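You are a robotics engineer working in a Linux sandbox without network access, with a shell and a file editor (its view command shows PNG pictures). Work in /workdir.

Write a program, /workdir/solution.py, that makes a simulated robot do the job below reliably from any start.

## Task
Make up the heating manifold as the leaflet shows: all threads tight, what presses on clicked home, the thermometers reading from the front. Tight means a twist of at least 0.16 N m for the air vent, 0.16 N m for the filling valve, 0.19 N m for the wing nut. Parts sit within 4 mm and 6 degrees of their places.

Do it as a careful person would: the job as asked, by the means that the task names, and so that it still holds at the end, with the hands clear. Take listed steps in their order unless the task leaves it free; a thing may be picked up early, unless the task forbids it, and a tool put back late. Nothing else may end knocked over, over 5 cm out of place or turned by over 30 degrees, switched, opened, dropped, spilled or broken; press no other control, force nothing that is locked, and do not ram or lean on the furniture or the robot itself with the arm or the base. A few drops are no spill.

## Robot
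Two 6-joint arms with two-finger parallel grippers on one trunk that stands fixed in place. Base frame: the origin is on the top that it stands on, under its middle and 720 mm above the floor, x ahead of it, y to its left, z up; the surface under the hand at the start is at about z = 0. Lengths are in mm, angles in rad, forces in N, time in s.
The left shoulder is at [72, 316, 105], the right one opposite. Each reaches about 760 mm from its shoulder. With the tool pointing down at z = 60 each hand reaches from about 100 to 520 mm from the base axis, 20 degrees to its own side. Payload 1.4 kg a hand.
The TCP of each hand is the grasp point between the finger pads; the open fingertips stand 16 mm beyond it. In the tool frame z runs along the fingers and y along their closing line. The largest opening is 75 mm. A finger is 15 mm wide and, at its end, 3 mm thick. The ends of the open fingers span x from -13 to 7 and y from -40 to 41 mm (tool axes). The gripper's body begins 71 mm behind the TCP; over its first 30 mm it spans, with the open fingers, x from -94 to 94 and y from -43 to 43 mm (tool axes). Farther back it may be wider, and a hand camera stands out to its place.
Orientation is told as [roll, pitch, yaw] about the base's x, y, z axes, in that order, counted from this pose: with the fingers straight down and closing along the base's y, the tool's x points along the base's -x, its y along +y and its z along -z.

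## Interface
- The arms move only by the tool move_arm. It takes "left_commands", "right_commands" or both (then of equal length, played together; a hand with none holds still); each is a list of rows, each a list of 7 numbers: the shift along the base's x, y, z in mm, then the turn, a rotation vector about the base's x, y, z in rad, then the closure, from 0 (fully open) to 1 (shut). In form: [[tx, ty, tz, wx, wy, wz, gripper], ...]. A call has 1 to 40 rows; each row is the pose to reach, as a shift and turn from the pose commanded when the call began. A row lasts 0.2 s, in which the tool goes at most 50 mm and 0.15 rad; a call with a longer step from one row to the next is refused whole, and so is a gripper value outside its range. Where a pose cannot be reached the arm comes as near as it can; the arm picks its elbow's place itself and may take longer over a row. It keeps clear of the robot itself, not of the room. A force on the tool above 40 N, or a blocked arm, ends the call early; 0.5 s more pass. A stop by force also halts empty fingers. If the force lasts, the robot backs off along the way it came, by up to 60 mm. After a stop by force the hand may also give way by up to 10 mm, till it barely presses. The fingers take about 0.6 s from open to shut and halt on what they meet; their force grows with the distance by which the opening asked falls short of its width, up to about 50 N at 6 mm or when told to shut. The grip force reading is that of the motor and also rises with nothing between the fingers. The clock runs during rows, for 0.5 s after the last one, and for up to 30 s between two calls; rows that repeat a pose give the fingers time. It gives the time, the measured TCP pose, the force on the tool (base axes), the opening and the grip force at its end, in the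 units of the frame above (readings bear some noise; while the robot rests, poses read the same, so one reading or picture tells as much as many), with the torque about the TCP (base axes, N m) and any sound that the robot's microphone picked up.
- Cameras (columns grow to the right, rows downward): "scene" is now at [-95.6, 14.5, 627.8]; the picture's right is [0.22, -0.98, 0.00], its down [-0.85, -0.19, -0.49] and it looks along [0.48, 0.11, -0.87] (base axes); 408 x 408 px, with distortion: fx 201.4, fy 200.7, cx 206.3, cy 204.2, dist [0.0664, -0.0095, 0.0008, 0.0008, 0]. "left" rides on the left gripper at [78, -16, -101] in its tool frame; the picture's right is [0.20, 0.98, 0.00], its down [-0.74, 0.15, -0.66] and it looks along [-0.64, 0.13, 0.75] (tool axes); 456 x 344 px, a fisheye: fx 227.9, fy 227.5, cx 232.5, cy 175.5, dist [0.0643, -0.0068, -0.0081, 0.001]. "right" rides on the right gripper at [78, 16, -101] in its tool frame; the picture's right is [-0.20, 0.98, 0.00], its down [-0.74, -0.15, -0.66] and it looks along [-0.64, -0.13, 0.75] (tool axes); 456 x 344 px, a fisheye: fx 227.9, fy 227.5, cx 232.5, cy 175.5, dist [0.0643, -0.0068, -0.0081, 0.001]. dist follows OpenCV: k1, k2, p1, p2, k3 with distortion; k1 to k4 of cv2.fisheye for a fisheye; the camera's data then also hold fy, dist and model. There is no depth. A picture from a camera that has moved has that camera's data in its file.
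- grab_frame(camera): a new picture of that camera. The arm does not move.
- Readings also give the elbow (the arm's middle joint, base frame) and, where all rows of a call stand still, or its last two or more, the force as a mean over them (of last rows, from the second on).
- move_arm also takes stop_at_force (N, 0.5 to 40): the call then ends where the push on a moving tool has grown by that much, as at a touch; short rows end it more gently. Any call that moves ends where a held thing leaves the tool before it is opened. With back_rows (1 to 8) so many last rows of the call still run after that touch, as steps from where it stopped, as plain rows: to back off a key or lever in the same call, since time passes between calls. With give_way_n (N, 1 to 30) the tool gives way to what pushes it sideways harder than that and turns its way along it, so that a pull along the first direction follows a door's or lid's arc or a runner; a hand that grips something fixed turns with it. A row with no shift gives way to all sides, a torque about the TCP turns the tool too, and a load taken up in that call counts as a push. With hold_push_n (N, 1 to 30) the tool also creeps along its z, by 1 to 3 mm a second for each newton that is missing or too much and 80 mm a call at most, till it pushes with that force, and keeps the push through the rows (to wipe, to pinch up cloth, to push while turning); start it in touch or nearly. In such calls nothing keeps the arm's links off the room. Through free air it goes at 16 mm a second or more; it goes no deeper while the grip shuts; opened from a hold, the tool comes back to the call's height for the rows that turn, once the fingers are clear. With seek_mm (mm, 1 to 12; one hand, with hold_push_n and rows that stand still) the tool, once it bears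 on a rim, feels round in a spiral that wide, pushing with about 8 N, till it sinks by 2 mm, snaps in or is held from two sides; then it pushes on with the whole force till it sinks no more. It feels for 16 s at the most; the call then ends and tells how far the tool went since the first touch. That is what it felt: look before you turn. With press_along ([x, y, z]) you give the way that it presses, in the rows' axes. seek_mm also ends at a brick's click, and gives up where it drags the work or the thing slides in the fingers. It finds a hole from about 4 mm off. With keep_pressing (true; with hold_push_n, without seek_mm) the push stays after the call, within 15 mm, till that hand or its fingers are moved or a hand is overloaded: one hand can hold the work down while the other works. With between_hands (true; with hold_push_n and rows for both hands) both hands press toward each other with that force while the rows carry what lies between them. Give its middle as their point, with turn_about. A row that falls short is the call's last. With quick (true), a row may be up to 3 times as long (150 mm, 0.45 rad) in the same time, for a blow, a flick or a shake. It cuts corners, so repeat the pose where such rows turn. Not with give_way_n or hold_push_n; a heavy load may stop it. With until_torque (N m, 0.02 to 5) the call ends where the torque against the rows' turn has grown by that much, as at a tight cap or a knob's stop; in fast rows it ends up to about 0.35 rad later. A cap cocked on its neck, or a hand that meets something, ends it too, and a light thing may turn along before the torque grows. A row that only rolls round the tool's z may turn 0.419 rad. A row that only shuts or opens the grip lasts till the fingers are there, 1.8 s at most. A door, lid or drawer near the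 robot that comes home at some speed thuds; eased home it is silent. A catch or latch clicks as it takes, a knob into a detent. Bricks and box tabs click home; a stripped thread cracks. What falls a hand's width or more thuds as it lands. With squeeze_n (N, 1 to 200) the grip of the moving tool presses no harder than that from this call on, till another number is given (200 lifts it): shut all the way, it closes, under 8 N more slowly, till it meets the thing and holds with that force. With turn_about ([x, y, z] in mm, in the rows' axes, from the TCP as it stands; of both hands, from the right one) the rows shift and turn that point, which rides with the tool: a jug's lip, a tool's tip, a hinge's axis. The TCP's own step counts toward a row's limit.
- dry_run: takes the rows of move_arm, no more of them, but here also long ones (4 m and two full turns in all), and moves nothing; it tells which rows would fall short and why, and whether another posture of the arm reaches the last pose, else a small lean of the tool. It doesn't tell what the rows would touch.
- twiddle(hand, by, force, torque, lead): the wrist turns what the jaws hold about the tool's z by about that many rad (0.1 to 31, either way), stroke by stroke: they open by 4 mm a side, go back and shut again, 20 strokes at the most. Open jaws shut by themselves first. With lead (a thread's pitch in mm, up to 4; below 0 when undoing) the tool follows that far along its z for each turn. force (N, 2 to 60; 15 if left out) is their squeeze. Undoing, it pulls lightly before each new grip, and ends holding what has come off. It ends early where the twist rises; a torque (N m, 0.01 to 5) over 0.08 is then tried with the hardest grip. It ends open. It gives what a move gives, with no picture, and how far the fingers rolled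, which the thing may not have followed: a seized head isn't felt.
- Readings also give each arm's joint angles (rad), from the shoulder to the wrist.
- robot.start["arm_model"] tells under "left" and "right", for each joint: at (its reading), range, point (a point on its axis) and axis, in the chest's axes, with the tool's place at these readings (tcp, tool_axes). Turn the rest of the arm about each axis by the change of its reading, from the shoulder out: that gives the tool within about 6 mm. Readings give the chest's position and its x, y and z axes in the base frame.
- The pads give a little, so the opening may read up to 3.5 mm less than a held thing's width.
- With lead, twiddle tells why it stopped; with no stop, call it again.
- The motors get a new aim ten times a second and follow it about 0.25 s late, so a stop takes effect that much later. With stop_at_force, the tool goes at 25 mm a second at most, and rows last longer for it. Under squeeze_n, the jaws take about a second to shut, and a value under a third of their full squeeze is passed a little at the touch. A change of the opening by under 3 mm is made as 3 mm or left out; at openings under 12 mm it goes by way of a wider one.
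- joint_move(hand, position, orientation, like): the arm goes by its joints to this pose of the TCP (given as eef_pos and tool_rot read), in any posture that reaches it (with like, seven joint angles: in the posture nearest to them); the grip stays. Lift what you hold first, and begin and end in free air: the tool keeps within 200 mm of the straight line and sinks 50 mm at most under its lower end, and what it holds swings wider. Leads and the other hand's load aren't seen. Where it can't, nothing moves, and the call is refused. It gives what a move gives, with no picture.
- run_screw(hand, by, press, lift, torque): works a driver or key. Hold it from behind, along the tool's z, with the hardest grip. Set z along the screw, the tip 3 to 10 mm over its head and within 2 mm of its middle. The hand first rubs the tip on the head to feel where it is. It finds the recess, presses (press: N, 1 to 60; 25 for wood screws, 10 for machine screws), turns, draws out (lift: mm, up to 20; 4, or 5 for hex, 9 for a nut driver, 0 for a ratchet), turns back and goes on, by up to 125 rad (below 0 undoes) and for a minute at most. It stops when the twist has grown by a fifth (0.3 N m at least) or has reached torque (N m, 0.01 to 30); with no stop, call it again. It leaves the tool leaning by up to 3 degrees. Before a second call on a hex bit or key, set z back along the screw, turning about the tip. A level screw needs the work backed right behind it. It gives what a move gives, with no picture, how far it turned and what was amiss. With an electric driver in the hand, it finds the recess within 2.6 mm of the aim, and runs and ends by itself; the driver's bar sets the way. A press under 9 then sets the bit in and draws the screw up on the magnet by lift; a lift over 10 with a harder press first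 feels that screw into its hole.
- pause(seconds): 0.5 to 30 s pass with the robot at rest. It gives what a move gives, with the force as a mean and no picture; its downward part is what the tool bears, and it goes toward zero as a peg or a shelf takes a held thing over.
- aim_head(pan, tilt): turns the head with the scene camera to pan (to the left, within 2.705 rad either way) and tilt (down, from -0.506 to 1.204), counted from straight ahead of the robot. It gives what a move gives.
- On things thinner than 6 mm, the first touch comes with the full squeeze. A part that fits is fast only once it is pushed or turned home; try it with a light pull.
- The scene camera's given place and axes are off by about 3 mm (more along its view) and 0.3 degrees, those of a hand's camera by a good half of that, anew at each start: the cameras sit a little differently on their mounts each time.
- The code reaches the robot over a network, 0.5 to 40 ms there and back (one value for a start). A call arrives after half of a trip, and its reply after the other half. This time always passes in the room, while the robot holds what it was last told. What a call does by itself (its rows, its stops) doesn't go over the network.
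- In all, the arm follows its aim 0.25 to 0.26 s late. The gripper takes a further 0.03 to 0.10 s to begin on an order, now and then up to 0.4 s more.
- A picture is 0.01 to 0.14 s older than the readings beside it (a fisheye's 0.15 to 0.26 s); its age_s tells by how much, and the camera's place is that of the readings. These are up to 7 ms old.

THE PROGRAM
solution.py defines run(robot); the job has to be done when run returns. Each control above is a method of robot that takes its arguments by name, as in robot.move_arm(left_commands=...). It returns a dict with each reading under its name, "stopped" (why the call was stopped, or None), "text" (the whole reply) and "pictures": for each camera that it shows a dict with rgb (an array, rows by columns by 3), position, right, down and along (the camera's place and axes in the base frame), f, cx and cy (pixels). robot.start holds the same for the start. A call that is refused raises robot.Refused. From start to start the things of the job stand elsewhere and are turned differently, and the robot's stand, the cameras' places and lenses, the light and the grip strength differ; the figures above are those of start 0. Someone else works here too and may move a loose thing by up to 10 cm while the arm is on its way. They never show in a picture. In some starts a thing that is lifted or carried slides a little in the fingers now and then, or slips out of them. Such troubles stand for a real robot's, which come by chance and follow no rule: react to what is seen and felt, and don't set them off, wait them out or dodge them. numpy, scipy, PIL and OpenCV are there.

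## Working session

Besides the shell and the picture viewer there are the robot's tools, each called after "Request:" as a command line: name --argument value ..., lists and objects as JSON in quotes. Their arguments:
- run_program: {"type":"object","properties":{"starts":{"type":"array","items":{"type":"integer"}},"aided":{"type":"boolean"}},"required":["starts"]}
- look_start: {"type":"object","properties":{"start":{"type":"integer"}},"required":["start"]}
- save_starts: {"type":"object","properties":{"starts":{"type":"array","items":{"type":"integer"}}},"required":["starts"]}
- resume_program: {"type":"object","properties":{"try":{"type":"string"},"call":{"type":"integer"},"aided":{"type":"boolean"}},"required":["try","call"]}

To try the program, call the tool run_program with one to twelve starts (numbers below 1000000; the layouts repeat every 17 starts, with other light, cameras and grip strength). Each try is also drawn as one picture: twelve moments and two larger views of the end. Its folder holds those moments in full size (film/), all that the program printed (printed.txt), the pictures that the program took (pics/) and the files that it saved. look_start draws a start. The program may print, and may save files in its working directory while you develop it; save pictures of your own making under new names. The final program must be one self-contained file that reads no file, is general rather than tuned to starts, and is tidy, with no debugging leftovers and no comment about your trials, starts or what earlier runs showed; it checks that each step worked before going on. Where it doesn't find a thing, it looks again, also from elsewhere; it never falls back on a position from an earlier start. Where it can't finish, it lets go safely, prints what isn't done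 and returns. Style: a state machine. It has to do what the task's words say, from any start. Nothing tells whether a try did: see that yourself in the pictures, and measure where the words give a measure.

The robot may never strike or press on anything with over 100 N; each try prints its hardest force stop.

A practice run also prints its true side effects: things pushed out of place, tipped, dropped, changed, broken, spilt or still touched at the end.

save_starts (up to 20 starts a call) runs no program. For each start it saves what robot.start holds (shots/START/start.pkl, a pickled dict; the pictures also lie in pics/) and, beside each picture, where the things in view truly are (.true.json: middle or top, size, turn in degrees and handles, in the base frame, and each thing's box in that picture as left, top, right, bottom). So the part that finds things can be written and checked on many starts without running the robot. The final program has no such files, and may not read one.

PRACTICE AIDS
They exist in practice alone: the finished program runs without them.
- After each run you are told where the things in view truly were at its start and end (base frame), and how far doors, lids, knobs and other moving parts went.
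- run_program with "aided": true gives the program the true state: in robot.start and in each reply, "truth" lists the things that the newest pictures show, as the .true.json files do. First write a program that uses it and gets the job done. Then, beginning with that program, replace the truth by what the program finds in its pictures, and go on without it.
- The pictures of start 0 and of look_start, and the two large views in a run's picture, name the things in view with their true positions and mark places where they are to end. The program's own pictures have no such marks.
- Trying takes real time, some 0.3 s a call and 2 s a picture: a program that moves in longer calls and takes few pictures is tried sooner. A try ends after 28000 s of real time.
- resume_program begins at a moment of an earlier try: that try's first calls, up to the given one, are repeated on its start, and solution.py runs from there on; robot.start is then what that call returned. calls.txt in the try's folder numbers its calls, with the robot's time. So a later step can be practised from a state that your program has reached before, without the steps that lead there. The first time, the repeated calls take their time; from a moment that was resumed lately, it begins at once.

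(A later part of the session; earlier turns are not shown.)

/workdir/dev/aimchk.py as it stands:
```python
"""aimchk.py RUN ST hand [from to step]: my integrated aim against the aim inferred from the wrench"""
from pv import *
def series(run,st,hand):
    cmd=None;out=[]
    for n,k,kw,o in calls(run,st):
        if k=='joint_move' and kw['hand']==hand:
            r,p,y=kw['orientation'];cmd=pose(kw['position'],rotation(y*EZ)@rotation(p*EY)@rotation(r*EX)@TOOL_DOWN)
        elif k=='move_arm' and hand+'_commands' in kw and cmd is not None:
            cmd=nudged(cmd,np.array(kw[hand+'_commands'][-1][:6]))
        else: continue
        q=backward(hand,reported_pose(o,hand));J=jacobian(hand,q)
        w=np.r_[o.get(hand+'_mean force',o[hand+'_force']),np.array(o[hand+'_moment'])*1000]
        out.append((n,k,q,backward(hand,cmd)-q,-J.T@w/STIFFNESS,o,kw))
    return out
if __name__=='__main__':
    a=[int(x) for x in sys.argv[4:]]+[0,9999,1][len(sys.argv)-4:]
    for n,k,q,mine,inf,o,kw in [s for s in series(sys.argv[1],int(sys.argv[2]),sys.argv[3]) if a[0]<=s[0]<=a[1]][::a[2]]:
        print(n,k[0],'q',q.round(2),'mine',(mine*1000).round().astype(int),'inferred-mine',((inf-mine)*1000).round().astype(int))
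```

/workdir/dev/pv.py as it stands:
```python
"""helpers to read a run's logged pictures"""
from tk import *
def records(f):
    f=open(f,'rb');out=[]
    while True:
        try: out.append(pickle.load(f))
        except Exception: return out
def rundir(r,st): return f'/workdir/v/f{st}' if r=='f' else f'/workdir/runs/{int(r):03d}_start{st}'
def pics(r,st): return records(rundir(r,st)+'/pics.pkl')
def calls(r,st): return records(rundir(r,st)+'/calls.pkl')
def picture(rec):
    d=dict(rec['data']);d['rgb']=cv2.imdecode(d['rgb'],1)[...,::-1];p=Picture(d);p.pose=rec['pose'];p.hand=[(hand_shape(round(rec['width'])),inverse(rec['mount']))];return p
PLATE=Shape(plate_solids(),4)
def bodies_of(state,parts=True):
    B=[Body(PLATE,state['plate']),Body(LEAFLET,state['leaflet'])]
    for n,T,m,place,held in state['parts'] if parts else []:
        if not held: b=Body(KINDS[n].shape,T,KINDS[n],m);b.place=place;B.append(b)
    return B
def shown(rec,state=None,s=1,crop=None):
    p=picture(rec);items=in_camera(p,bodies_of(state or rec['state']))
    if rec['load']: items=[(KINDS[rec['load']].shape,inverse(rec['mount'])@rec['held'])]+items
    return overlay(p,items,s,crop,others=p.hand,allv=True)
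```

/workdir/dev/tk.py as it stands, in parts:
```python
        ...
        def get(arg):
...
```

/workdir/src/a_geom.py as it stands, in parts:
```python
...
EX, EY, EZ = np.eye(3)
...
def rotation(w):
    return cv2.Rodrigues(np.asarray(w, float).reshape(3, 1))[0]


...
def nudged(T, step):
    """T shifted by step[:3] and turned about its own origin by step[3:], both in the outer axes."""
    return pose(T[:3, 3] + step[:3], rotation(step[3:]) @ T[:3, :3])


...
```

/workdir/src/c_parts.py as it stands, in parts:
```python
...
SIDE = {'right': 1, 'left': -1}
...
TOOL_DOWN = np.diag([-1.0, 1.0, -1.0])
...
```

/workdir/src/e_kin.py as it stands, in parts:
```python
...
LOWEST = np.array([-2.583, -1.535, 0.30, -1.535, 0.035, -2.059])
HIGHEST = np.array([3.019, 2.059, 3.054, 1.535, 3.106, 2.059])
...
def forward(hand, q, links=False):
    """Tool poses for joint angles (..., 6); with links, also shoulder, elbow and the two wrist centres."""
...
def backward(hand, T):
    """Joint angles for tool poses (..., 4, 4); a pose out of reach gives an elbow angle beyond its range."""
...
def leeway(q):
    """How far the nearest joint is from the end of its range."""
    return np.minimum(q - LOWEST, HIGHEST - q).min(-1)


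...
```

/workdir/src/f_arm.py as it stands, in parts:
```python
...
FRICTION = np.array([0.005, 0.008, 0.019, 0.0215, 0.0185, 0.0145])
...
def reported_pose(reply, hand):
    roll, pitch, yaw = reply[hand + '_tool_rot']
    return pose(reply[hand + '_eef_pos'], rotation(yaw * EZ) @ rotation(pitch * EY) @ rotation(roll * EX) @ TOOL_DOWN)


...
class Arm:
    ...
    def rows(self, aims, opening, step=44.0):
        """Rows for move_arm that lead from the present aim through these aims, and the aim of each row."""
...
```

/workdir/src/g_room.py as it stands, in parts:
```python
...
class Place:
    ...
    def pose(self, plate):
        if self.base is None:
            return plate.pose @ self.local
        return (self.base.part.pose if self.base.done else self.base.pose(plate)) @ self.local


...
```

```bash
cd /workdir/dev && cat > t47.py <<'E'
from aimchk import *
def J(s,hand): return np.delete(np.array(s[5][hand+'_joint angles']),2)
hand='left';S=series(16,1,hand)
for a,b in zip(S,S[1:]):
    if 329<b[0]<334 or 369<b[0]<392 or 491<b[0]<494 or 515<b[0]<520:
        cmd0=forward(hand,a[2]+a[3]);rows=np.array(b[6][hand+'_commands']);A=backward(hand,np.array([nudged(cmd0,r[:6]) for r in rows]))
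        print(b[0],'q2 %.3f'%J(a,hand)[2],'prev aim',((a[2]+a[3]-J(a,hand))[1:4]*1000).round().astype(int),'first',((A[0]-J(a,hand))[1:]*1000).round().astype(int),'last',((A[-1]-J(a,hand))[1:]*1000).round().astype(int),'moved',((J(b,hand)-J(a,hand))[1:]*1000).round().astype(int),'dt %.1f/%.1f'%(b[5]['t']-a[5]['t'],len(rows)*.2+.5))
E
python3 t47.py
```

```text
330 q2 0.620 prev aim [-5  0  2] first [ -7  -3  17  -1 -11] last [ -7  -3  27  -1 -31] moved [  0   1   9  -2 -14] dt 1.7/1.7
331 q2 0.621 prev aim [-7 -4 18] first [ -8  -2 -16   0  -1] last [ -8  -2 -29   0  -1] moved [  2 -15   5   0   1] dt 1.5/1.5
332 q2 0.606 prev aim [-10  13 -34] first [-9 -1 -1  0 11] last [-9 -1 -1  0 27] moved [-2  1 -1  0 14] dt 1.8/1.7
333 q2 0.607 prev aim [-7 -2  0] first [19 -8  2 -1  0] last [69 -8  3 -1  0] moved [21  2  0  2 -1] dt 2.1/2.1
370 q2 0.719 prev aim [ 10  21 -20] first [-3 -8  0  0 13] last [49 -9  3  1 55] moved [18  2  0  2 46] dt 2.7/2.3
372 q2 0.721 prev aim [ 31 -11   3] first [-5 -7 -1 -1 10] last [-5 -7 -1 -1 24] moved [  1 -21   2   0  14] dt 1.9/1.5
373 q2 0.700 prev aim [-6 14 -3] first [-10   1  -6  13  10] last [-10   1  -6  54 148] moved [ -1   0  -4  33 134] dt 3.8/3.7
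374 q2 0.700 prev aim [-9  1 -2] first [-9 -1 -3 14 11] last [-9 -1 -3 33 61] moved [  0 -14   2  11  44] dt 2.1/2.1
375 q2 0.686 prev aim [-9 13 -5] first [ -8  -3  13  -1 -12] last [ -8  -3  31  -1 -32] moved [  1  -7  23  -2 -20] dt 1.8/1.7
376 q2 0.679 prev aim [-9  4  8] first [-12   6  -7 -15 -10] last [ -12    6   -7  -44 -114] moved [ -1   2   0 -21 -99] dt 3.1/3.1
377 q2 0.681 prev aim [-11   4  -7] first [-5 -9  0 -1  9] last [-5 -9  1 -1 41] moved [  0 -27   2   2  26] dt 2.0/1.9
379 q2 0.654 prev aim [-5 18 -1] first [ -4  -8  16 -15 -12] last [ -4  -8  42 -42 -88] moved [  1 -19  35 -21 -75] dt 3.1/2.7
380 q2 0.635 prev aim [-5 11  7] first [ -9   2  -7   0 -10] last [ -9   2  -7   0 -26] moved [  2 -17   1   2 -16] dt 1.5/1.5
381 q2 0.618 prev aim [-11  19  -8] first [-10   3  -7  13  13] last [-10   3  -6  40 119] moved [  0 -14   0  24 105] dt 3.2/3.1
382 q2 0.604 prev aim [-10  17  -6] first [-10   3   8   1 -11] last [-10   3  26   1 -26] moved [ 0 -7 14 -2 -9] dt 1.7/1.7
383 q2 0.597 prev aim [-10  10  12] first [-8 -4 -1 13  1] last [-8 -4 -1 25  1] moved [  2 -26   2   7   2] dt 1.6/1.5
384 q2 0.571 prev aim [-10  22  -3] first [-11   3  10 -14 -10] last [-11   3  38 -38 -95] moved [  0   1  23 -19 -82] dt 2.7/2.7
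386 q2 0.572 prev aim [-11   2  15] first [-4 -9  1  0 11] last [-4 -9  1  0 74] moved [  2 -22   7   2  61] dt 2.8/2.3
387 q2 0.550 prev aim [-6 13 -6] first [ -8  -2  12 -14 -12] last [  -8   -2   33  -42 -125] moved [  -2   -4   22  -16 -111] dt 3.3/3.3
388 q2 0.546 prev aim [-6  2 11] first [-10   2  -6 -16 -11] last [-10   2  -6 -31 -40] moved [  2 -10   2  -7 -27] dt 2.0/1.9
389 q2 0.536 prev aim [-12  12  -8] first [-8 -1 -5 -1 11] last [-8 -1 -4 -1 51] moved [-2  5 -3  2 33] dt 2.1/2.1
390 q2 0.541 prev aim [-6 -6 -1] first [-7 -6 -2 -1 13] last [-7 -6 -2 -1 29] moved [  2 -10   3   0  18] dt 1.6/1.5
391 q2 0.531 prev aim [-9  4 -5] first [-5 -6 -1 13 10] last [-5 -6 -1 30 46] moved [ -2 -21  -2  14  37] dt 1.9/1.9
492 q2 0.709 prev aim [-6  0 -3] first [-10   0  -7  12  10] last [-10   0  -7  29  53] moved [ 0 -2  0 10 36] dt 2.1/2.1
493 q2 0.707 prev aim [-10   2  -7] first [15 -2 -4  0  0] last [147  -2  -3   0   0] moved [ 31 -40  28  -2  -2] dt 3.6/3.5
516 q2 0.372 prev aim [-10  -9 -10] first [-16  15 -14 -15 -10] last [-16  15 -14 -28 -68] moved [-14  42 -21  -7 -53] dt 2.3/2.3
517 q2 0.414 prev aim [ -2 -27   7] first [ -3 -12   2  -2 -10] last [ -3 -12   2  -2 -35] moved [ -5  10  -5   0 -12] dt 1.8/1.7
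518 q2 0.424 prev aim [  2 -22   7] first [ -4 -10   1   0 -10] last [ -4 -10   1   0 -27] moved [  2  -9   3   0 -16] dt 1.7/1.7
```

```bash
cd /workdir/dev && cat > t48.py <<'E'
from aimchk import *
def J(s,hand): return np.delete(np.array(s[5][hand+'_joint angles']),2)
for st,hand in((1,'left'),(5,'left'),(3,'right'),(7,'left')):
    S=series(16,st,hand);R=[]
    for a,b in zip(S,S[1:]):
        if b[1]!='move_arm' or b[5]['stopped'] or abs(b[5][hand+'_force'][2])>4: continue
        d=J(b,hand)-J(a,hand);lag=b[2]+b[3]-J(b,hand)
        ok=(np.abs(d)>0.008)&(np.abs(d)<0.15)&(np.abs(d).max()<0.2)
        R.append((b[0],b[2][2],*np.where(ok,lag-np.sign(d)*FRICTION,np.nan)*1000))
    R=np.array(R);print(st,hand,'anchors',[s[0] for s in S if s[1]=='joint_move'])
    for lo in range(120,700,60):
        m=(R[:,0]>=lo)&(R[:,0]<lo+60)
        if m.sum()>8:
            with np.errstate(all='ignore'):
                import warnings;warnings.simplefilter('ignore')
                print('  ',lo,'q2 %.2f'%R[m,1].mean(),'med',np.nanmedian(R[m,2:],0).round(1),'sd',np.nanstd(R[m,2:],0).round(1))
E
python3 t48.py
```

```text
1 left anchors [3, 464, 473]
   120 q2 1.73 med [ 0.2 11.3  nan  0.1  1.3  3.7] sd [ 0.3 16.8  nan  1.8  0.   0. ]
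   180 q2 1.97 med [ nan -9.9 -1.7 -7.1  nan  3.7] sd [nan 6.7 1.  8.1 nan 0. ]
   300 q2 1.18 med [-0.5  8.2 31.9 -1.8 36.1 -2. ] sd [ 0.  11.9 38.1 24.   0.   3.3]
   360 q2 0.64 med [ -8.3   1.   33.3 -13.6  -2.4   0.9] sd [ 0.  28.9 30.7 27.8  3.7  3.1]
   420 q2 0.65 med [ nan  5.2  7.   0.9 -2.1  0.9] sd [ nan 18.8 60.2 30.6  3.5  2.7]
   480 q2 0.77 med [  2.4  10.7 -27.5  -3.5  -2.   -0.4] sd [ 0.   4.5 47.3 28.5  6.2  3.7]
   540 q2 0.47 med [  3.7  -0.  -36.   16.4   1.6   0.6] sd [ 4.5 18.1 37.9 47.  15.6  3.3]
5 left anchors [3]
   120 q2 1.84 med [ 2.3 12.6  nan -0.6  nan  0.3] sd [ 0.  11.7  nan  3.   nan  2.9]
   180 q2 1.87 med [  1.   10.1 -13.2  -4.1   nan  -1.9] sd [ 3.1 15.8  0.   3.6  nan  1.8]
   240 q2 1.78 med [ nan 14.1  nan -2.2 -1.1 -1.6] sd [nan 5.  nan 0.  0.  1.2]
   300 q2 1.60 med [ 0.  15.5  nan -0.3 11.3 -1.3] sd [ 0.  15.6  nan  9.3 20.8  2.3]
   360 q2 1.20 med [ nan 15.3 -9.  -1.5 -2.6  4.2] sd [ nan 23.4  0.   3.1  0.   0. ]
   420 q2 1.43 med [-3.3 13.9  nan  2.6 -3.7  0.4] sd [ 0.  17.9  nan  5.7 10.1  1.9]
   480 q2 1.64 med [ nan  9.6 11.5 -1.4 -6.7 -3. ] sd [ nan 14.3  0.  30.1 19.9  4.1]
3 right anchors [1, 680]
   120 q2 1.63 med [ 1.4 10.2  nan -4.6  0.4  nan] sd [ 0.7 16.2  nan  3.6  6.   nan]
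   300 q2 1.69 med [ 3.7 13.1  nan  6.4  0.2  1.2] sd [0.  1.7 nan 2.7 7.9 0.5]
   360 q2 1.14 med [  7.5  14.6 -34.2  25.3   7.3   4.8] sd [ 0.5 21.1  7.3 22.6  6.5  4.1]
   420 q2 1.79 med [  nan -16.2  23.4 -19.7   nan   4.5] sd [ nan 16.5  0.  15.3  nan  0.7]
   480 q2 1.53 med [11.3  6.5  nan -3.8  nan  nan] sd [ 0.  15.7  nan  8.8  nan  nan]
   540 q2 1.22 med [ 14.6 -16.1  26.1 -13.4  15.5   4.2] sd [ 0.8 12.3  4.6  0.   1.5  2.3]
   600 q2 1.02 med [ 14.2 -25.6   nan   nan   9.6   5.3] sd [1.3 1.9 nan nan 0.  1.9]
   660 q2 1.20 med [ 12.5   8.7  25.1 -21.3  36.1   8.1] sd [ 0.  13.2  2.1 11.   0.   0. ]
7 left anchors [3]
   180 q2 2.03 med [ nan  6.9 -4.9 -0.6  nan -3.8] sd [ nan 17.   1.8  4.   nan  0. ]
   240 q2 0.98 med [  nan -14.4 -21.  -11.3 -23.    4. ] sd [ nan 18.4  6.9 17.2 14.8  6.1]
   300 q2 1.28 med [ nan 16.3  nan -6.9  nan  0.3] sd [ nan 20.9  nan  9.6  nan  3.5]
   360 q2 1.65 med [ nan  7.  12.2  nan  nan  nan] sd [ nan 10.8  1.7  nan  nan  nan]
   420 q2 1.68 med [ nan  7.1 10.1  nan  nan -3.2] sd [nan 7.3 2.2 nan nan 0. ]
   480 q2 1.68 med [ nan  5.9  9.9  nan  nan -1.9] sd [ nan 13.7  1.1  nan  nan  0.3]
```

```bash
cd /workdir/dev && cat > t49.py <<'E'
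from aimchk import *
def J(s,hand): return np.delete(np.array(s[5][hand+'_joint angles']),2)
st,hand=int(sys.argv[1]),sys.argv[2]
S=series(16,st,hand);out=[]
for a,b in zip(S,S[1:]):
    if b[1]!='move_arm': out.append('ANCHOR');continue
    cmd0=forward(hand,a[2]+a[3]);rows=np.array(b[6][hand+'_commands']);A=backward(hand,np.array([nudged(cmd0,r[:6]) for r in rows]))
    lag=(b[2]+b[3]-J(b,hand))*1000;d=(J(b,hand)-J(a,hand))*1000
    s='%d:%d'%(b[0],lag[0])+('+' if d[0]>4 else '-' if d[0]<-4 else '')
    if leeway(A).min()<0.06: s+='[lim j%d %.3f]'%(np.minimum(A-LOWEST,HIGHEST-A).min(0).argmin(),leeway(A).min())
    if A[:,2].min()<.7: s+='[ext %.2f]'%A[:,2].min()
    if abs(b[5][hand+'_force'][2])>8: s+='F'
    out.append(s)
print(' '.join(out))
E
python3 t49.py 3 right
```

```text
2:-1-[lim j3 0.048] 22:4+ 25:0+ 28:14+ 31:5+ 34:-9- 37:7+ 40:-5- 41:-2-[ext 0.64] 44:7+[ext 0.66] 47:12+ 50:-5- 53:-1- 54:-3- 57:-5- 60:-5- 63:-9- 66:-1+ 69:-8- 70:-8- 74:0- 126:1+ 128:-2- 130:0 131:-1 132:0 133:0 134:2 137:-8- 138:-2- 140:-4- 141:0 142:-1 143:0 146:-5- 336:0+ 338:-3- 340:1 341:0 342:-1+ 345:4+ 347:0 349:-1- 350:3- 351:1 352:1 353:2- 354:1 356:2 357:4 358:-4 359:3 360:-2 361:-6 362:5 363:-5 364:7 365:0 366:1 367:0 368:0 369:0 371:0 372:3- 375:6- 377:9 379:1 380:2- 381:0 382:-2 385:-1+[lim j2 0.028][ext 0.33] 387:3- 389:0 390:0 391:0 392:1 393:1 394:0 396:12+ 397:3- 398:0 399:9+ 400:3- 401:3 403:8+ 404:4- 405:3 406:1 407:1 408:0 409:0 410:0 411:0 413:1 414:0 417:9-[lim j3 0.048] 419:6- 421:3 422:5- 423:5- 424:2 425:3 428:0- 430:5 431:6- 432:11- 433:2 434:2 437:15+ 440:-7- 485:-9- 488:1+ 491:-14- 494:0+ 497:7+ 500:5+ 503:0- 506:5- 509:10+ 512:0- 524:11+ 527:12+ 530:7- 532:6 534:9+ 535:6- 536:1 537:6- 540:14+ 542:12 544:13+ 545:15 546:15 547:16 548:16 549:15 551:12 552:11 553:11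 554:12 555:14 556:13 558:8- 559:7- 560:18+ 561:19 562:20 563:20 564:8- 565:1 567:8- 569:19+ 570:17 571:14 572:15 573:13 574:12 576:20+ 577:18+[lim j3 0.056] 578:4- 579:5- 580:7- 581:15 583:9 584:17 585:13 586:12 587:13 588:14 589:6- 590:2[lim j3 0.037] 592:9-[lim j3 0.011] 594:14[lim j3 0.008] 595:14[lim j3 0.011] 596:16[lim j3 0.012] 597:16[lim j3 0.012] 598:15[lim j3 0.011] 599:16[lim j3 0.013] 601:13[lim j3 0.009] 602:14[lim j3 0.011] 603:11[lim j3 0.011] 604:18+[lim j3 0.004] 605:16[lim j3 0.004] 606:16[lim j3 0.004] 608:14[lim j3 0.004] 609:5-[lim j3 0.004] 610:16[lim j3 0.004] 611:17[lim j3 0.004] 612:17[lim j3 0.004] 613:18[lim j3 0.004] 614:4[lim j3 0.010] 615:0[lim j3 0.004]F 617:9-[lim j3 0.004] 619:16+[lim j3 0.004] 620:16[lim j3 0.004] 621:16[lim j3 0.004] 622:17[lim j3 0.004] 623:18[lim j3 0.004] 624:17[lim j3 0.004] 626:20[lim j3 0.004] 627:21[lim j3 0.004] 628:21[lim j3 0.004] 629:22[lim j3 0.004] 630:21[lim j3 0.004] 631:21[lim j3 0.004] 633:18[lim j3 0.004] 634:19[lim j3 0.004] 635:20[lim j3 0.004] 636:21[lim j3 0.004] 637:22[lim j3 0.004] 638:20[lim j3 0.004] 639:6-[lim j3 0.004] 640:1[lim j3 0.004] 642:9-[lim j3 0.004] 644:20+[lim j3 0.004] 645:17+[lim j3 0.004] 646:18[lim j3 0.004] 647:18[lim j3 0.004] 648:17[lim j3 0.004] 649:7-[lim j3 0.004] 651:16[lim j3 0.004] 652:16[lim j3 0.004] 653:17[lim j3 0.004] 654:18[lim j3 0.004] 655:17[lim j3 0.004] 656:18[lim j3 0.004] 658:19[lim j3 0.004] 659:19[lim j3 0.004] 660:21[lim j3 0.004] 661:19[lim j3 0.004] 662:20[lim j3 0.004] 663:16[lim j3 0.004] 664:4-[lim j3 0.004] 665:3-[lim j3 0.004] 666:0[lim j3 0.004] 668:0[lim j3 0.004] 670:7-[lim j3 0.004] 671:9-[lim j3 0.029] 672:14 673:15 674:14 675:16 676:7- 677:7- 678:7 679:7 ANCHOR 683:-5-
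```

```bash
cd /workdir/dev && cat > t50.py <<'E'
from aimchk import *
def J(s,hand): return np.delete(np.array(s[5][hand+'_joint angles']),2)
st,hand=int(sys.argv[1]),sys.argv[2]
S=series(16,st,hand)
for a,b in zip(S,S[1:]):
    if not int(sys.argv[3])<=b[0]<=int(sys.argv[4]): continue
    cmd0=forward(hand,a[2]+a[3]);rows=np.array(b[6][hand+'_commands']);A=backward(hand,np.array([cmd0]+[nudged(cmd0,r[:6]) for r in rows]))
    lag=(b[2]+b[3]-J(b,hand));d=(J(b,hand)-J(a,hand));dA=np.diff(A,axis=0)
    way=np.array([np.sign(next((v for v in dA[::-1,j] if abs(v)>1e-3),0)) for j in range(6)])
    res=np.where(np.abs(d)>0.006,lag-way*FRICTION,np.nan)*1000
    print(b[0],len(rows),'q',J(b,hand).round(2),'res',' '.join('%4s'%('.' if np.isnan(v) else '%d'%v) for v in res),'last',rows[-1][:6].round(2),'w',b[5][hand+'_width'])
E
python3 t50.py 3 right 524 570 | cut -c1-190
```

```text
524 21 q [ 0.29  0.32  1.36  1.34  0.95 -0.56] res    6    9   -7    2   11   -3 last [ 116.38  453.31 -192.63    0.53    0.57    2.04] w 74.5
527 15 q [0.51 0.57 0.95 1.35 1.6  1.09] res    7   19    0    8   -8   -6 last [74.81 76.47 -2.6  -0.37  0.23 -1.45] w 74.5
530 13 q [-0.27  0.25  1.74  1.09  1.52 -0.65] res   12  -18    7   -6   15    1 last [ -73.45 -349.39  -79.29   -0.2     0.06    0.96] w 65.5
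532 11 q [-0.27  0.39  1.73  1.07  1.52 -0.65] res    .    6   22    5    .    . last [  2.61  -1.57 -45.98   0.03   0.13  -0.02] w 65.5
534 5 q [-0.26  0.38  1.73  1.07  1.52 -0.65] res    .    .    .    .    .    . last [-0.59  2.68  6.69 -0.   -0.    0.01] w 65.5
535 7 q [-0.27  0.42  1.73  1.07  1.52 -0.65] res   11    8    .    .    .    . last [ -5.21  -1.66 -14.46   0.01   0.05  -0.01] w 65.5
536 4 q [-0.27  0.41  1.73  1.07  1.52 -0.65] res    .    .    .    .    .    . last [ 1.25 -1.62  6.43 -0.   -0.02 -0.  ] w 42.5
537 8 q [-0.28  0.27  1.72  1.12  1.52 -0.64] res   11  -26   20  -12    .    . last [-4.63 -0.03 53.73 -0.03 -0.11 -0.01] w 42.5
540 19 q [ 0.52  0.33  1.41  1.34  1.51 -1.74] res    9    0   22  -17    .    5 last [ 51.96 261.02  45.47  -0.07  -0.05   1.91] w 42.5
542 10 q [ 0.52  0.4   1.39  1.34  1.51 -1.68] res    .   -3   36    .    .   30 last [ -1.35   1.88 -21.25  -0.     0.06  -0.09] w 42.5
544 17 q [ 0.53  0.4   1.36  1.35  1.51 -1.52] res    .    .   33    .    .   -2 last [-2.3   1.43  8.68  0.01 -0.01 -0.14] w 42.5
545 10 q [ 0.52  0.4   1.36  1.35  1.51 -1.46] res    .    .    .    .    .    5 last [-0.46  0.26  5.93  0.01 -0.01 -0.07] w 42.5
546 8 q [ 0.52  0.4   1.35  1.35  1.51 -1.42] res    .    .   25    .    .    8 last [-0.32  0.4   1.33  0.   -0.   -0.04] w 42.5
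547 9 q [ 0.52  0.4   1.34  1.35  1.51 -1.37] res    .    .    .    .    .    3 last [-0.37  0.36  2.36  0.01 -0.   -0.05] w 42.5
548 8 q [ 0.52  0.4   1.34  1.35  1.51 -1.34] res    .    .   25    .    .    6 last [-0.33  0.37  1.42  0.   -0.   -0.03] w 42.5
549 9 q [ 0.52  0.4   1.33  1.35  1.51 -1.29] res    .    .   27    .    .    5 last [-0.38  0.34  2.15  0.01 -0.   -0.05] w 42.5
551 12 q [ 0.52  0.4   1.31  1.35  1.51 -1.2 ] res    .    .   25    .    .    1 last [-0.94 -0.43  2.06  0.01  0.   -0.09] w 42.5
552 10 q [ 0.52  0.4   1.31  1.35  1.51 -1.14] res    .    .    .    .    .    2 last [-0.51  0.36  3.08  0.01 -0.01 -0.07] w 42.5
553 7 q [ 0.52  0.4   1.3   1.35  1.5  -1.11] res    .    .    .    .    .    4 last [-0.32  0.4   1.37  0.   -0.   -0.03] w 42.5
554 7 q [ 0.52  0.4   1.3   1.35  1.5  -1.09] res    .    .    .    .    .    6 last [-0.25  0.36  0.81  0.   -0.   -0.02] w 42.5
555 6 q [ 0.52  0.4   1.3   1.35  1.5  -1.07] res    .    .    .    .    .    5 last [-0.22  0.35  0.42  0.   -0.   -0.01] w 42.5
556 5 q [ 0.52  0.4   1.3   1.35  1.5  -1.07] res    .    .    .    .    .    . last [-0.16  0.31  0.42  0.    0.   -0.  ] w 42.5
558 8 q [ 0.51  0.4   1.29  1.35  1.48 -1.04] res   13    .   19    .   15    0 last [-0.21 -0.89 -0.5   0.02  0.02 -0.04] w 42.5
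559 7 q [ 0.5   0.4   1.29  1.35  1.48 -1.02] res   12    .    .    .    .    4 last [ 3.08 -5.87  2.13 -0.02 -0.02 -0.04] w 42.5
560 7 q [ 0.51  0.4   1.28  1.35  1.5  -1.  ] res   13    .   26    .   12    3 last [-1.1   2.43  0.85 -0.02 -0.01  0.  ] w 42.5
561 15 q [ 0.51  0.4   1.28  1.39  1.49 -1.14] res    .    .    .  -13    .    4 last [-4.63  0.25  2.1  -0.    0.03  0.17] w 42.5
562 9 q [ 0.51  0.4   1.27  1.39  1.49 -1.2 ] res    .    .    .    .    .    5 last [ 4.45  2.39  0.87  0.01 -0.01  0.06] w 42.5
563 7 q [ 0.51  0.4   1.26  1.39  1.49 -1.18] res    .    .   29    .    .    9 last [-1.54 -0.22  0.61  0.    0.   -0.05] w 42.5
564 15 q [ 0.5   0.51  1.25  1.4   1.49 -1.18] res   13   33   31   -7    .    . last [  6.92  -4.34 -53.09  -0.07   0.13   0.  ] w 42.5
565 7 q [ 0.5   0.52  1.23  1.42  1.49 -1.18] res    .   30   33  -33    .    . last [ 1.91 -2.89  0.01 -0.    0.   -0.01] w 42.5
567 6 q [ 0.49  0.51  1.22  1.42  1.49 -1.18] res   13  -28   21    .    .    . last [ 2.08 -0.83 37.38  0.05 -0.08 -0.  ] w 42.5
569 16 q [ 0.5   0.51  1.21  1.42  1.49 -1.05] res   14    .   20    .    .    4 last [-8.17  8.25 -9.69 -0.01  0.04 -0.13] w 42.5
570 8 q [ 0.5   0.51  1.2   1.42  1.49 -1.01] res    .    .   26    .    .    5 last [-0.08 -0.02  1.91  0.   -0.01 -0.04] w 42.5
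```

```bash
cd /workdir/dev && cat > t51.py <<'E'
from pv import *
def J(o,hand): return np.delete(np.array(o[hand+'_joint angles']),2)
C={st:calls(16,st) for st in (0,1,2,3,5,7)}
def resid(f):
    out=[]
    for st,hand in itertools.product(C,SIDE):
        cmd=None;R=[]
        for n,k,kw,o in C[st]:
            if k=='joint_move' and kw['hand']==hand:
                r,p,y=kw['orientation'];cmd=pose(kw['position'],rotation(y*EZ)@rotation(p*EY)@rotation(r*EX)@TOOL_DOWN);q=J(o,hand)
            elif k=='move_arm' and hand+'_commands' in kw and cmd is not None:
                if o['stopped'] or 'short' in o['text']: cmd=None;continue
                rows=np.array(kw[hand+'_commands']);A=backward(hand,np.array([cmd]+[nudged(cmd,r[:6]) for r in rows]));dA=np.diff(A[:,0])
                cmd=nudged(cmd,f(rows[-1][:6].copy()));d=J(o,hand)-q;q=J(o,hand)
                way=np.sign(next((v for v in dA[::-1] if abs(v)>1e-3),0))
                if .004<abs(d[0])<.06 and way==np.sign(d[0]) and abs(o[hand+'_force'][2])<4: R.append((n,(backward(hand,cmd)[0]-q[0]-way*FRICTION[0])*1000))
        out.append((st,hand,np.array(R).reshape(-1,2)))
    return out
for name,f in (('exact',lambda r:r),('mm',lambda r:np.r_[np.round(r[:3]),r[3:]]),('0.5',lambda r:np.r_[np.round(r[:3]*2)/2,r[3:]]),('0.1',lambda r:np.r_[np.round(r[:3],1),r[3:]])):
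    print(name,[round(float(np.sqrt((R[:,1]**2).mean())),1) for _,_,R in resid(f) if len(R)])
for st,hand,R in resid(lambda r:r): print(st,hand,' '.join('%d:%d'%tuple(r) for r in R[::max(1,len(R)//16)]))
E
python3 t51.py; grep -c . ../runs/016_start3/calls.txt; sed -n '545,547p' ../runs/016_start3/calls.txt | cut -c1-400
```

```text
exact [7.3, 6.9, 6.3, 5.6, 3.2, 4.8, 10.7, 5.7, 6.0, 5.2, 5.3, 4.9]
mm [12.5, 8.3, 15.6, 10.0, 4.4, 5.4, 11.8, 6.0, 9.8, 14.6, 3.8, 12.5]
0.5 [10.7, 8.0, 6.3, 5.7, 4.7, 5.6, 13.3, 5.9, 4.0, 5.2, 5.6, 5.5]
0.1 [7.2, 6.6, 6.1, 5.6, 3.0, 4.5, 9.9, 5.8, 5.7, 5.1, 5.6, 4.3]
0 right 41:-1 122:3 132:-8 150:-6 460:1 531:9 554:10 558:8 580:6 584:6 629:8 644:5 646:6 648:6 677:8 680:8 704:8 706:8 707:8 734:6 736:7 738:7 764:7 767:7 768:7 777:0
0 left 99:-2 112:1 162:2 181:1 262:2 264:0 280:14 288:-5 292:-9 295:-8 320:-4 322:-10 330:-7 334:-8 343:4 345:4 358:-8 368:4 371:-8 374:9 381:-4 382:8 392:7 396:-1 406:7 414:6
1 right 32:-1 69:1 145:-6 179:0 262:11 263:6 279:-8 310:5
1 left 99:0 170:-5 193:0 194:10 340:2 341:-8 360:-4 531:2 563:8 568:0
2 right 20:0 127:-1 157:-5 344:2 390:4 467:4 517:1 539:1
2 left 76:-4 183:-7 191:3 205:5 219:8 251:1 252:2 253:0 254:-2 255:-2 258:5 272:-8 315:2 319:0 416:5
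3 right 57:0 70:-3 349:3 380:7 397:8 400:8 404:9 423:10 534:4 537:11 558:13 560:13 569:14 578:9 580:12 604:13 617:14 642:14 645:12 664:9 676:12
3 left 94:12 222:1 223:2 226:5 228:10 231:-8 277:-3 278:2 279:-5 283:1 284:4 285:0 455:-3 518:1
5 right 261:-3 541:2 542:8 549:6
5 left 141:-6 156:-6 277:-5 308:8 329:-1 390:-1 401:2 422:5 431:6 504:2
7 right 20:1 32:-2 35:1 149:-7 153:3 166:-7 289:7
7 left 71:0 81:-4 93:-3 103:3 192:8 334:0 350:-7 437:-4 487:-2 532:-6
685
545 903.6 s move_arm
546 905.8 s move_arm
547 908.1 s move_arm
```

```bash
cd /workdir/dev && cat > t52.py <<'E'
from pv import *
def J(o,hand): return np.delete(np.array(o[hand+'_joint angles']),2)
RUN=int(sys.argv[1]);C={st:calls(RUN,st) for st in map(int,sys.argv[2:])}
def resid(mode):
    out=[]
    for st,hand in itertools.product(C,SIDE):
        cmd=None;R=[];prev=None
        for n,k,kw,o in C[st]:
            if k=='joint_move' and kw['hand']==hand:
                r,p,y=kw['orientation'];cmd=pose(kw['position'],rotation(y*EZ)@rotation(p*EY)@rotation(r*EX)@TOOL_DOWN);q=J(o,hand)
                if mode=='jm': cmd=reported_pose(o,hand)
            elif k=='move_arm' and hand+'_commands' in kw and cmd is not None:
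                if o['stopped'] or 'short' in o['text']: cmd=None;continue
                rows=np.array(kw[hand+'_commands']);A=backward(hand,np.array([cmd]+[nudged(cmd,r[:6]) for r in rows]));dA=np.diff(A,axis=0)
                cmd=nudged(cmd,rows[-1][:6]);d=J(o,hand)-q;q=J(o,hand)
                way=np.array([np.sign(next((v for v in dA[::-1,j] if abs(v)>1e-3),0)) for j in range(6)])
                ok=(np.abs(d)>.006)&(np.abs(d)<.15)&(way==np.sign(d))&(abs(o[hand+'_force'][2])<4)&(q[2]>.8)
                R.append((n,*np.where(ok,backward(hand,cmd)-q-way*(FRICTION+np.eye(6)[1]*.012),np.nan)*1000))
            elif k=='move_arm' and cmd is not None and mode=='idle' and hand+'_commands' not in kw and prev is not None:
                cmd=reported_pose(o,hand)
            if k in('move_arm','joint_move'): prev=o
        out.append((st,hand,np.array(R)))
    return out
import warnings;warnings.simplefilter('ignore')
for mode in ('exact','idle','jm'):
    print(mode,np.nanmedian(np.abs(np.vstack([R[:,1:] for _,_,R in resid(mode)])),0).round(1))
for st,hand,R in resid('exact'):
    gaps=np.r_[0,np.nonzero(np.diff(R[:,0])>9)[0]+1,len(R)]
    print(st,hand,' '.join('%d-%d:%s'%(R[a,0],R[b-1,0],np.nan_to_num(np.nanmedian(R[a:b,1:],0),nan=99).round().astype(int).tolist()) for a,b in zip(gaps,gaps[1:]) if b-a>14).replace(', ',','))
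for n,k,kw,o in C[3]:
    if k=='joint_move': print(n,o['t']-t,kw)
    t=o.get('t',t) if n>1 else 0
E
python3 t52.py 16 0 1 2 3 5 7 2>&1 | cut -c1-260
```

```text
exact [ 4.1  5.9 13.5  3.7  4.8  3.8]
idle [ 7.7 11.6 16.5 11.7  8.4 16.2]
jm [ 4.8  6.6 15.5  5.8  5.8  4.6]
0 right 16-66:[-1,-1,0,-1,-1,0] 120-156:[-1,1,-13,1,2,99] 454-822:[8,-8,13,1,6,7]
0 left 68-118:[-3,-1,-4,-4,-4,1] 158-452:[-1,-3,25,-2,0,-7]
1 right 22-73:[-1,2,-10,-4,0,-2] 126-152:[99,6,6,0,-2,99] 256-313:[7,-7,-3,-1,-8,0]
1 left 75-124:[2,-7,-2,1,-2,99] 189-219:[99,-15,-2,-6,99,4] 315-460:[99,-5,99,0,-1,-5] 475-578:[99,1,99,1,2,99]
2 right 2-61:[1,-5,1,-3,2,-3] 115-157:[-3,-2,-6,-1,-3,-1] 368-411:[4,-7,-7,-1,1,99] 458-545:[1,-3,1,0,99,2]
2 left 63-113:[-3,3,2,-3,3,-2] 159-326:[0,-3,4,-2,3,1]
3 right 22-74:[0,-12,-2,2,-4,3] 336-440:[7,3,-31,21,3,2] 524-683:[13,-12,24,-11,14,4]
3 left 76-124:[7,5,-5,-2,1,-1] 148-334:[1,0,6,0,2,3] 442-483:[0,4,-5,-3,2,99]
5 right 22-72:[99,-5,-9,2,1,0] 234-270:[99,-10,-3,-2,-26,99] 465-486:[99,2,99,-1,-7,-1]
5 left 74-232:[0,-1,-3,-1,1,0] 272-463:[1,2,-9,-2,0,-1] 488-535:[99,2,0,-5,-1,-3]
7 right 2-60:[1,0,-3,5,3,4] 115-169:[2,0,4,-1,-3,-5] 266-292:[99,-3,99,-3,99,99]
7 left 62-113:[-3,5,7,-8,-2,-1] 171-264:[99,-2,-7,-1,-28,9] 294-578:[-1,1,10,1,17,-2]
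Traceback (most recent call last):
  File "/workdir/dev/t52.py", line 31, in <module>
    if k=='joint_move': print(n,o['t']-t,kw)
                                       ^
NameError: name 't' is not defined. Did you mean: 'st'?
```

```bash
cd /workdir; ls; wc -l src/*.py; ls dev | tr '\n' ' '; ls runs 2>/dev/null | tail -5
```

```text
bak
dev
pics
runs
shots
solution.py
src
start0
v
   108 src/a_geom.py
   136 src/b_shape.py
   214 src/c_parts.py
   197 src/d_vision.py
    61 src/e_kin.py
   388 src/f_arm.py
   309 src/g_room.py
   259 src/h_plan.py
   243 src/i_bench.py
   167 src/j_hands.py
   234 src/k_join.py
   199 src/l_job.py
  2515 total
aimchk.py base.py c1.py c2.py c3.py c4.py c5.py c6.py cl.py cls.py crops.py ed.py ev.py exhead.py expl1.py expl2.py expl3.py expl4.py fake.py flex.py jq.py k1.py lag.py lg.sh logger.py mk.sh models.py p1.py pv.py replay.py rf.py rs.py sh.py sk.py sv.py t1.py t10.py t11.py t12.py t13.py t14.py t15.py t16.py t17.py t18.py t19.py t2.py t20.py t21.py t22.py t23.py t24.py t25.py t26.py t27.py t28.py t29.py t3.py t30.py t31.py t32.py t33.py t4.py t40.py t41.py t42.py t43.py t44.py t45.py t46.py t47.py t48.py t49.py t5.py t50.py t51.py t52.py t6.py t7.py t8.py t9.py tk.py vw.py x_a.py x_b.py x_joint.py x_skip.py x_survey.py 016_start1
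016_start2
016_start3
016_start5
016_start7
```

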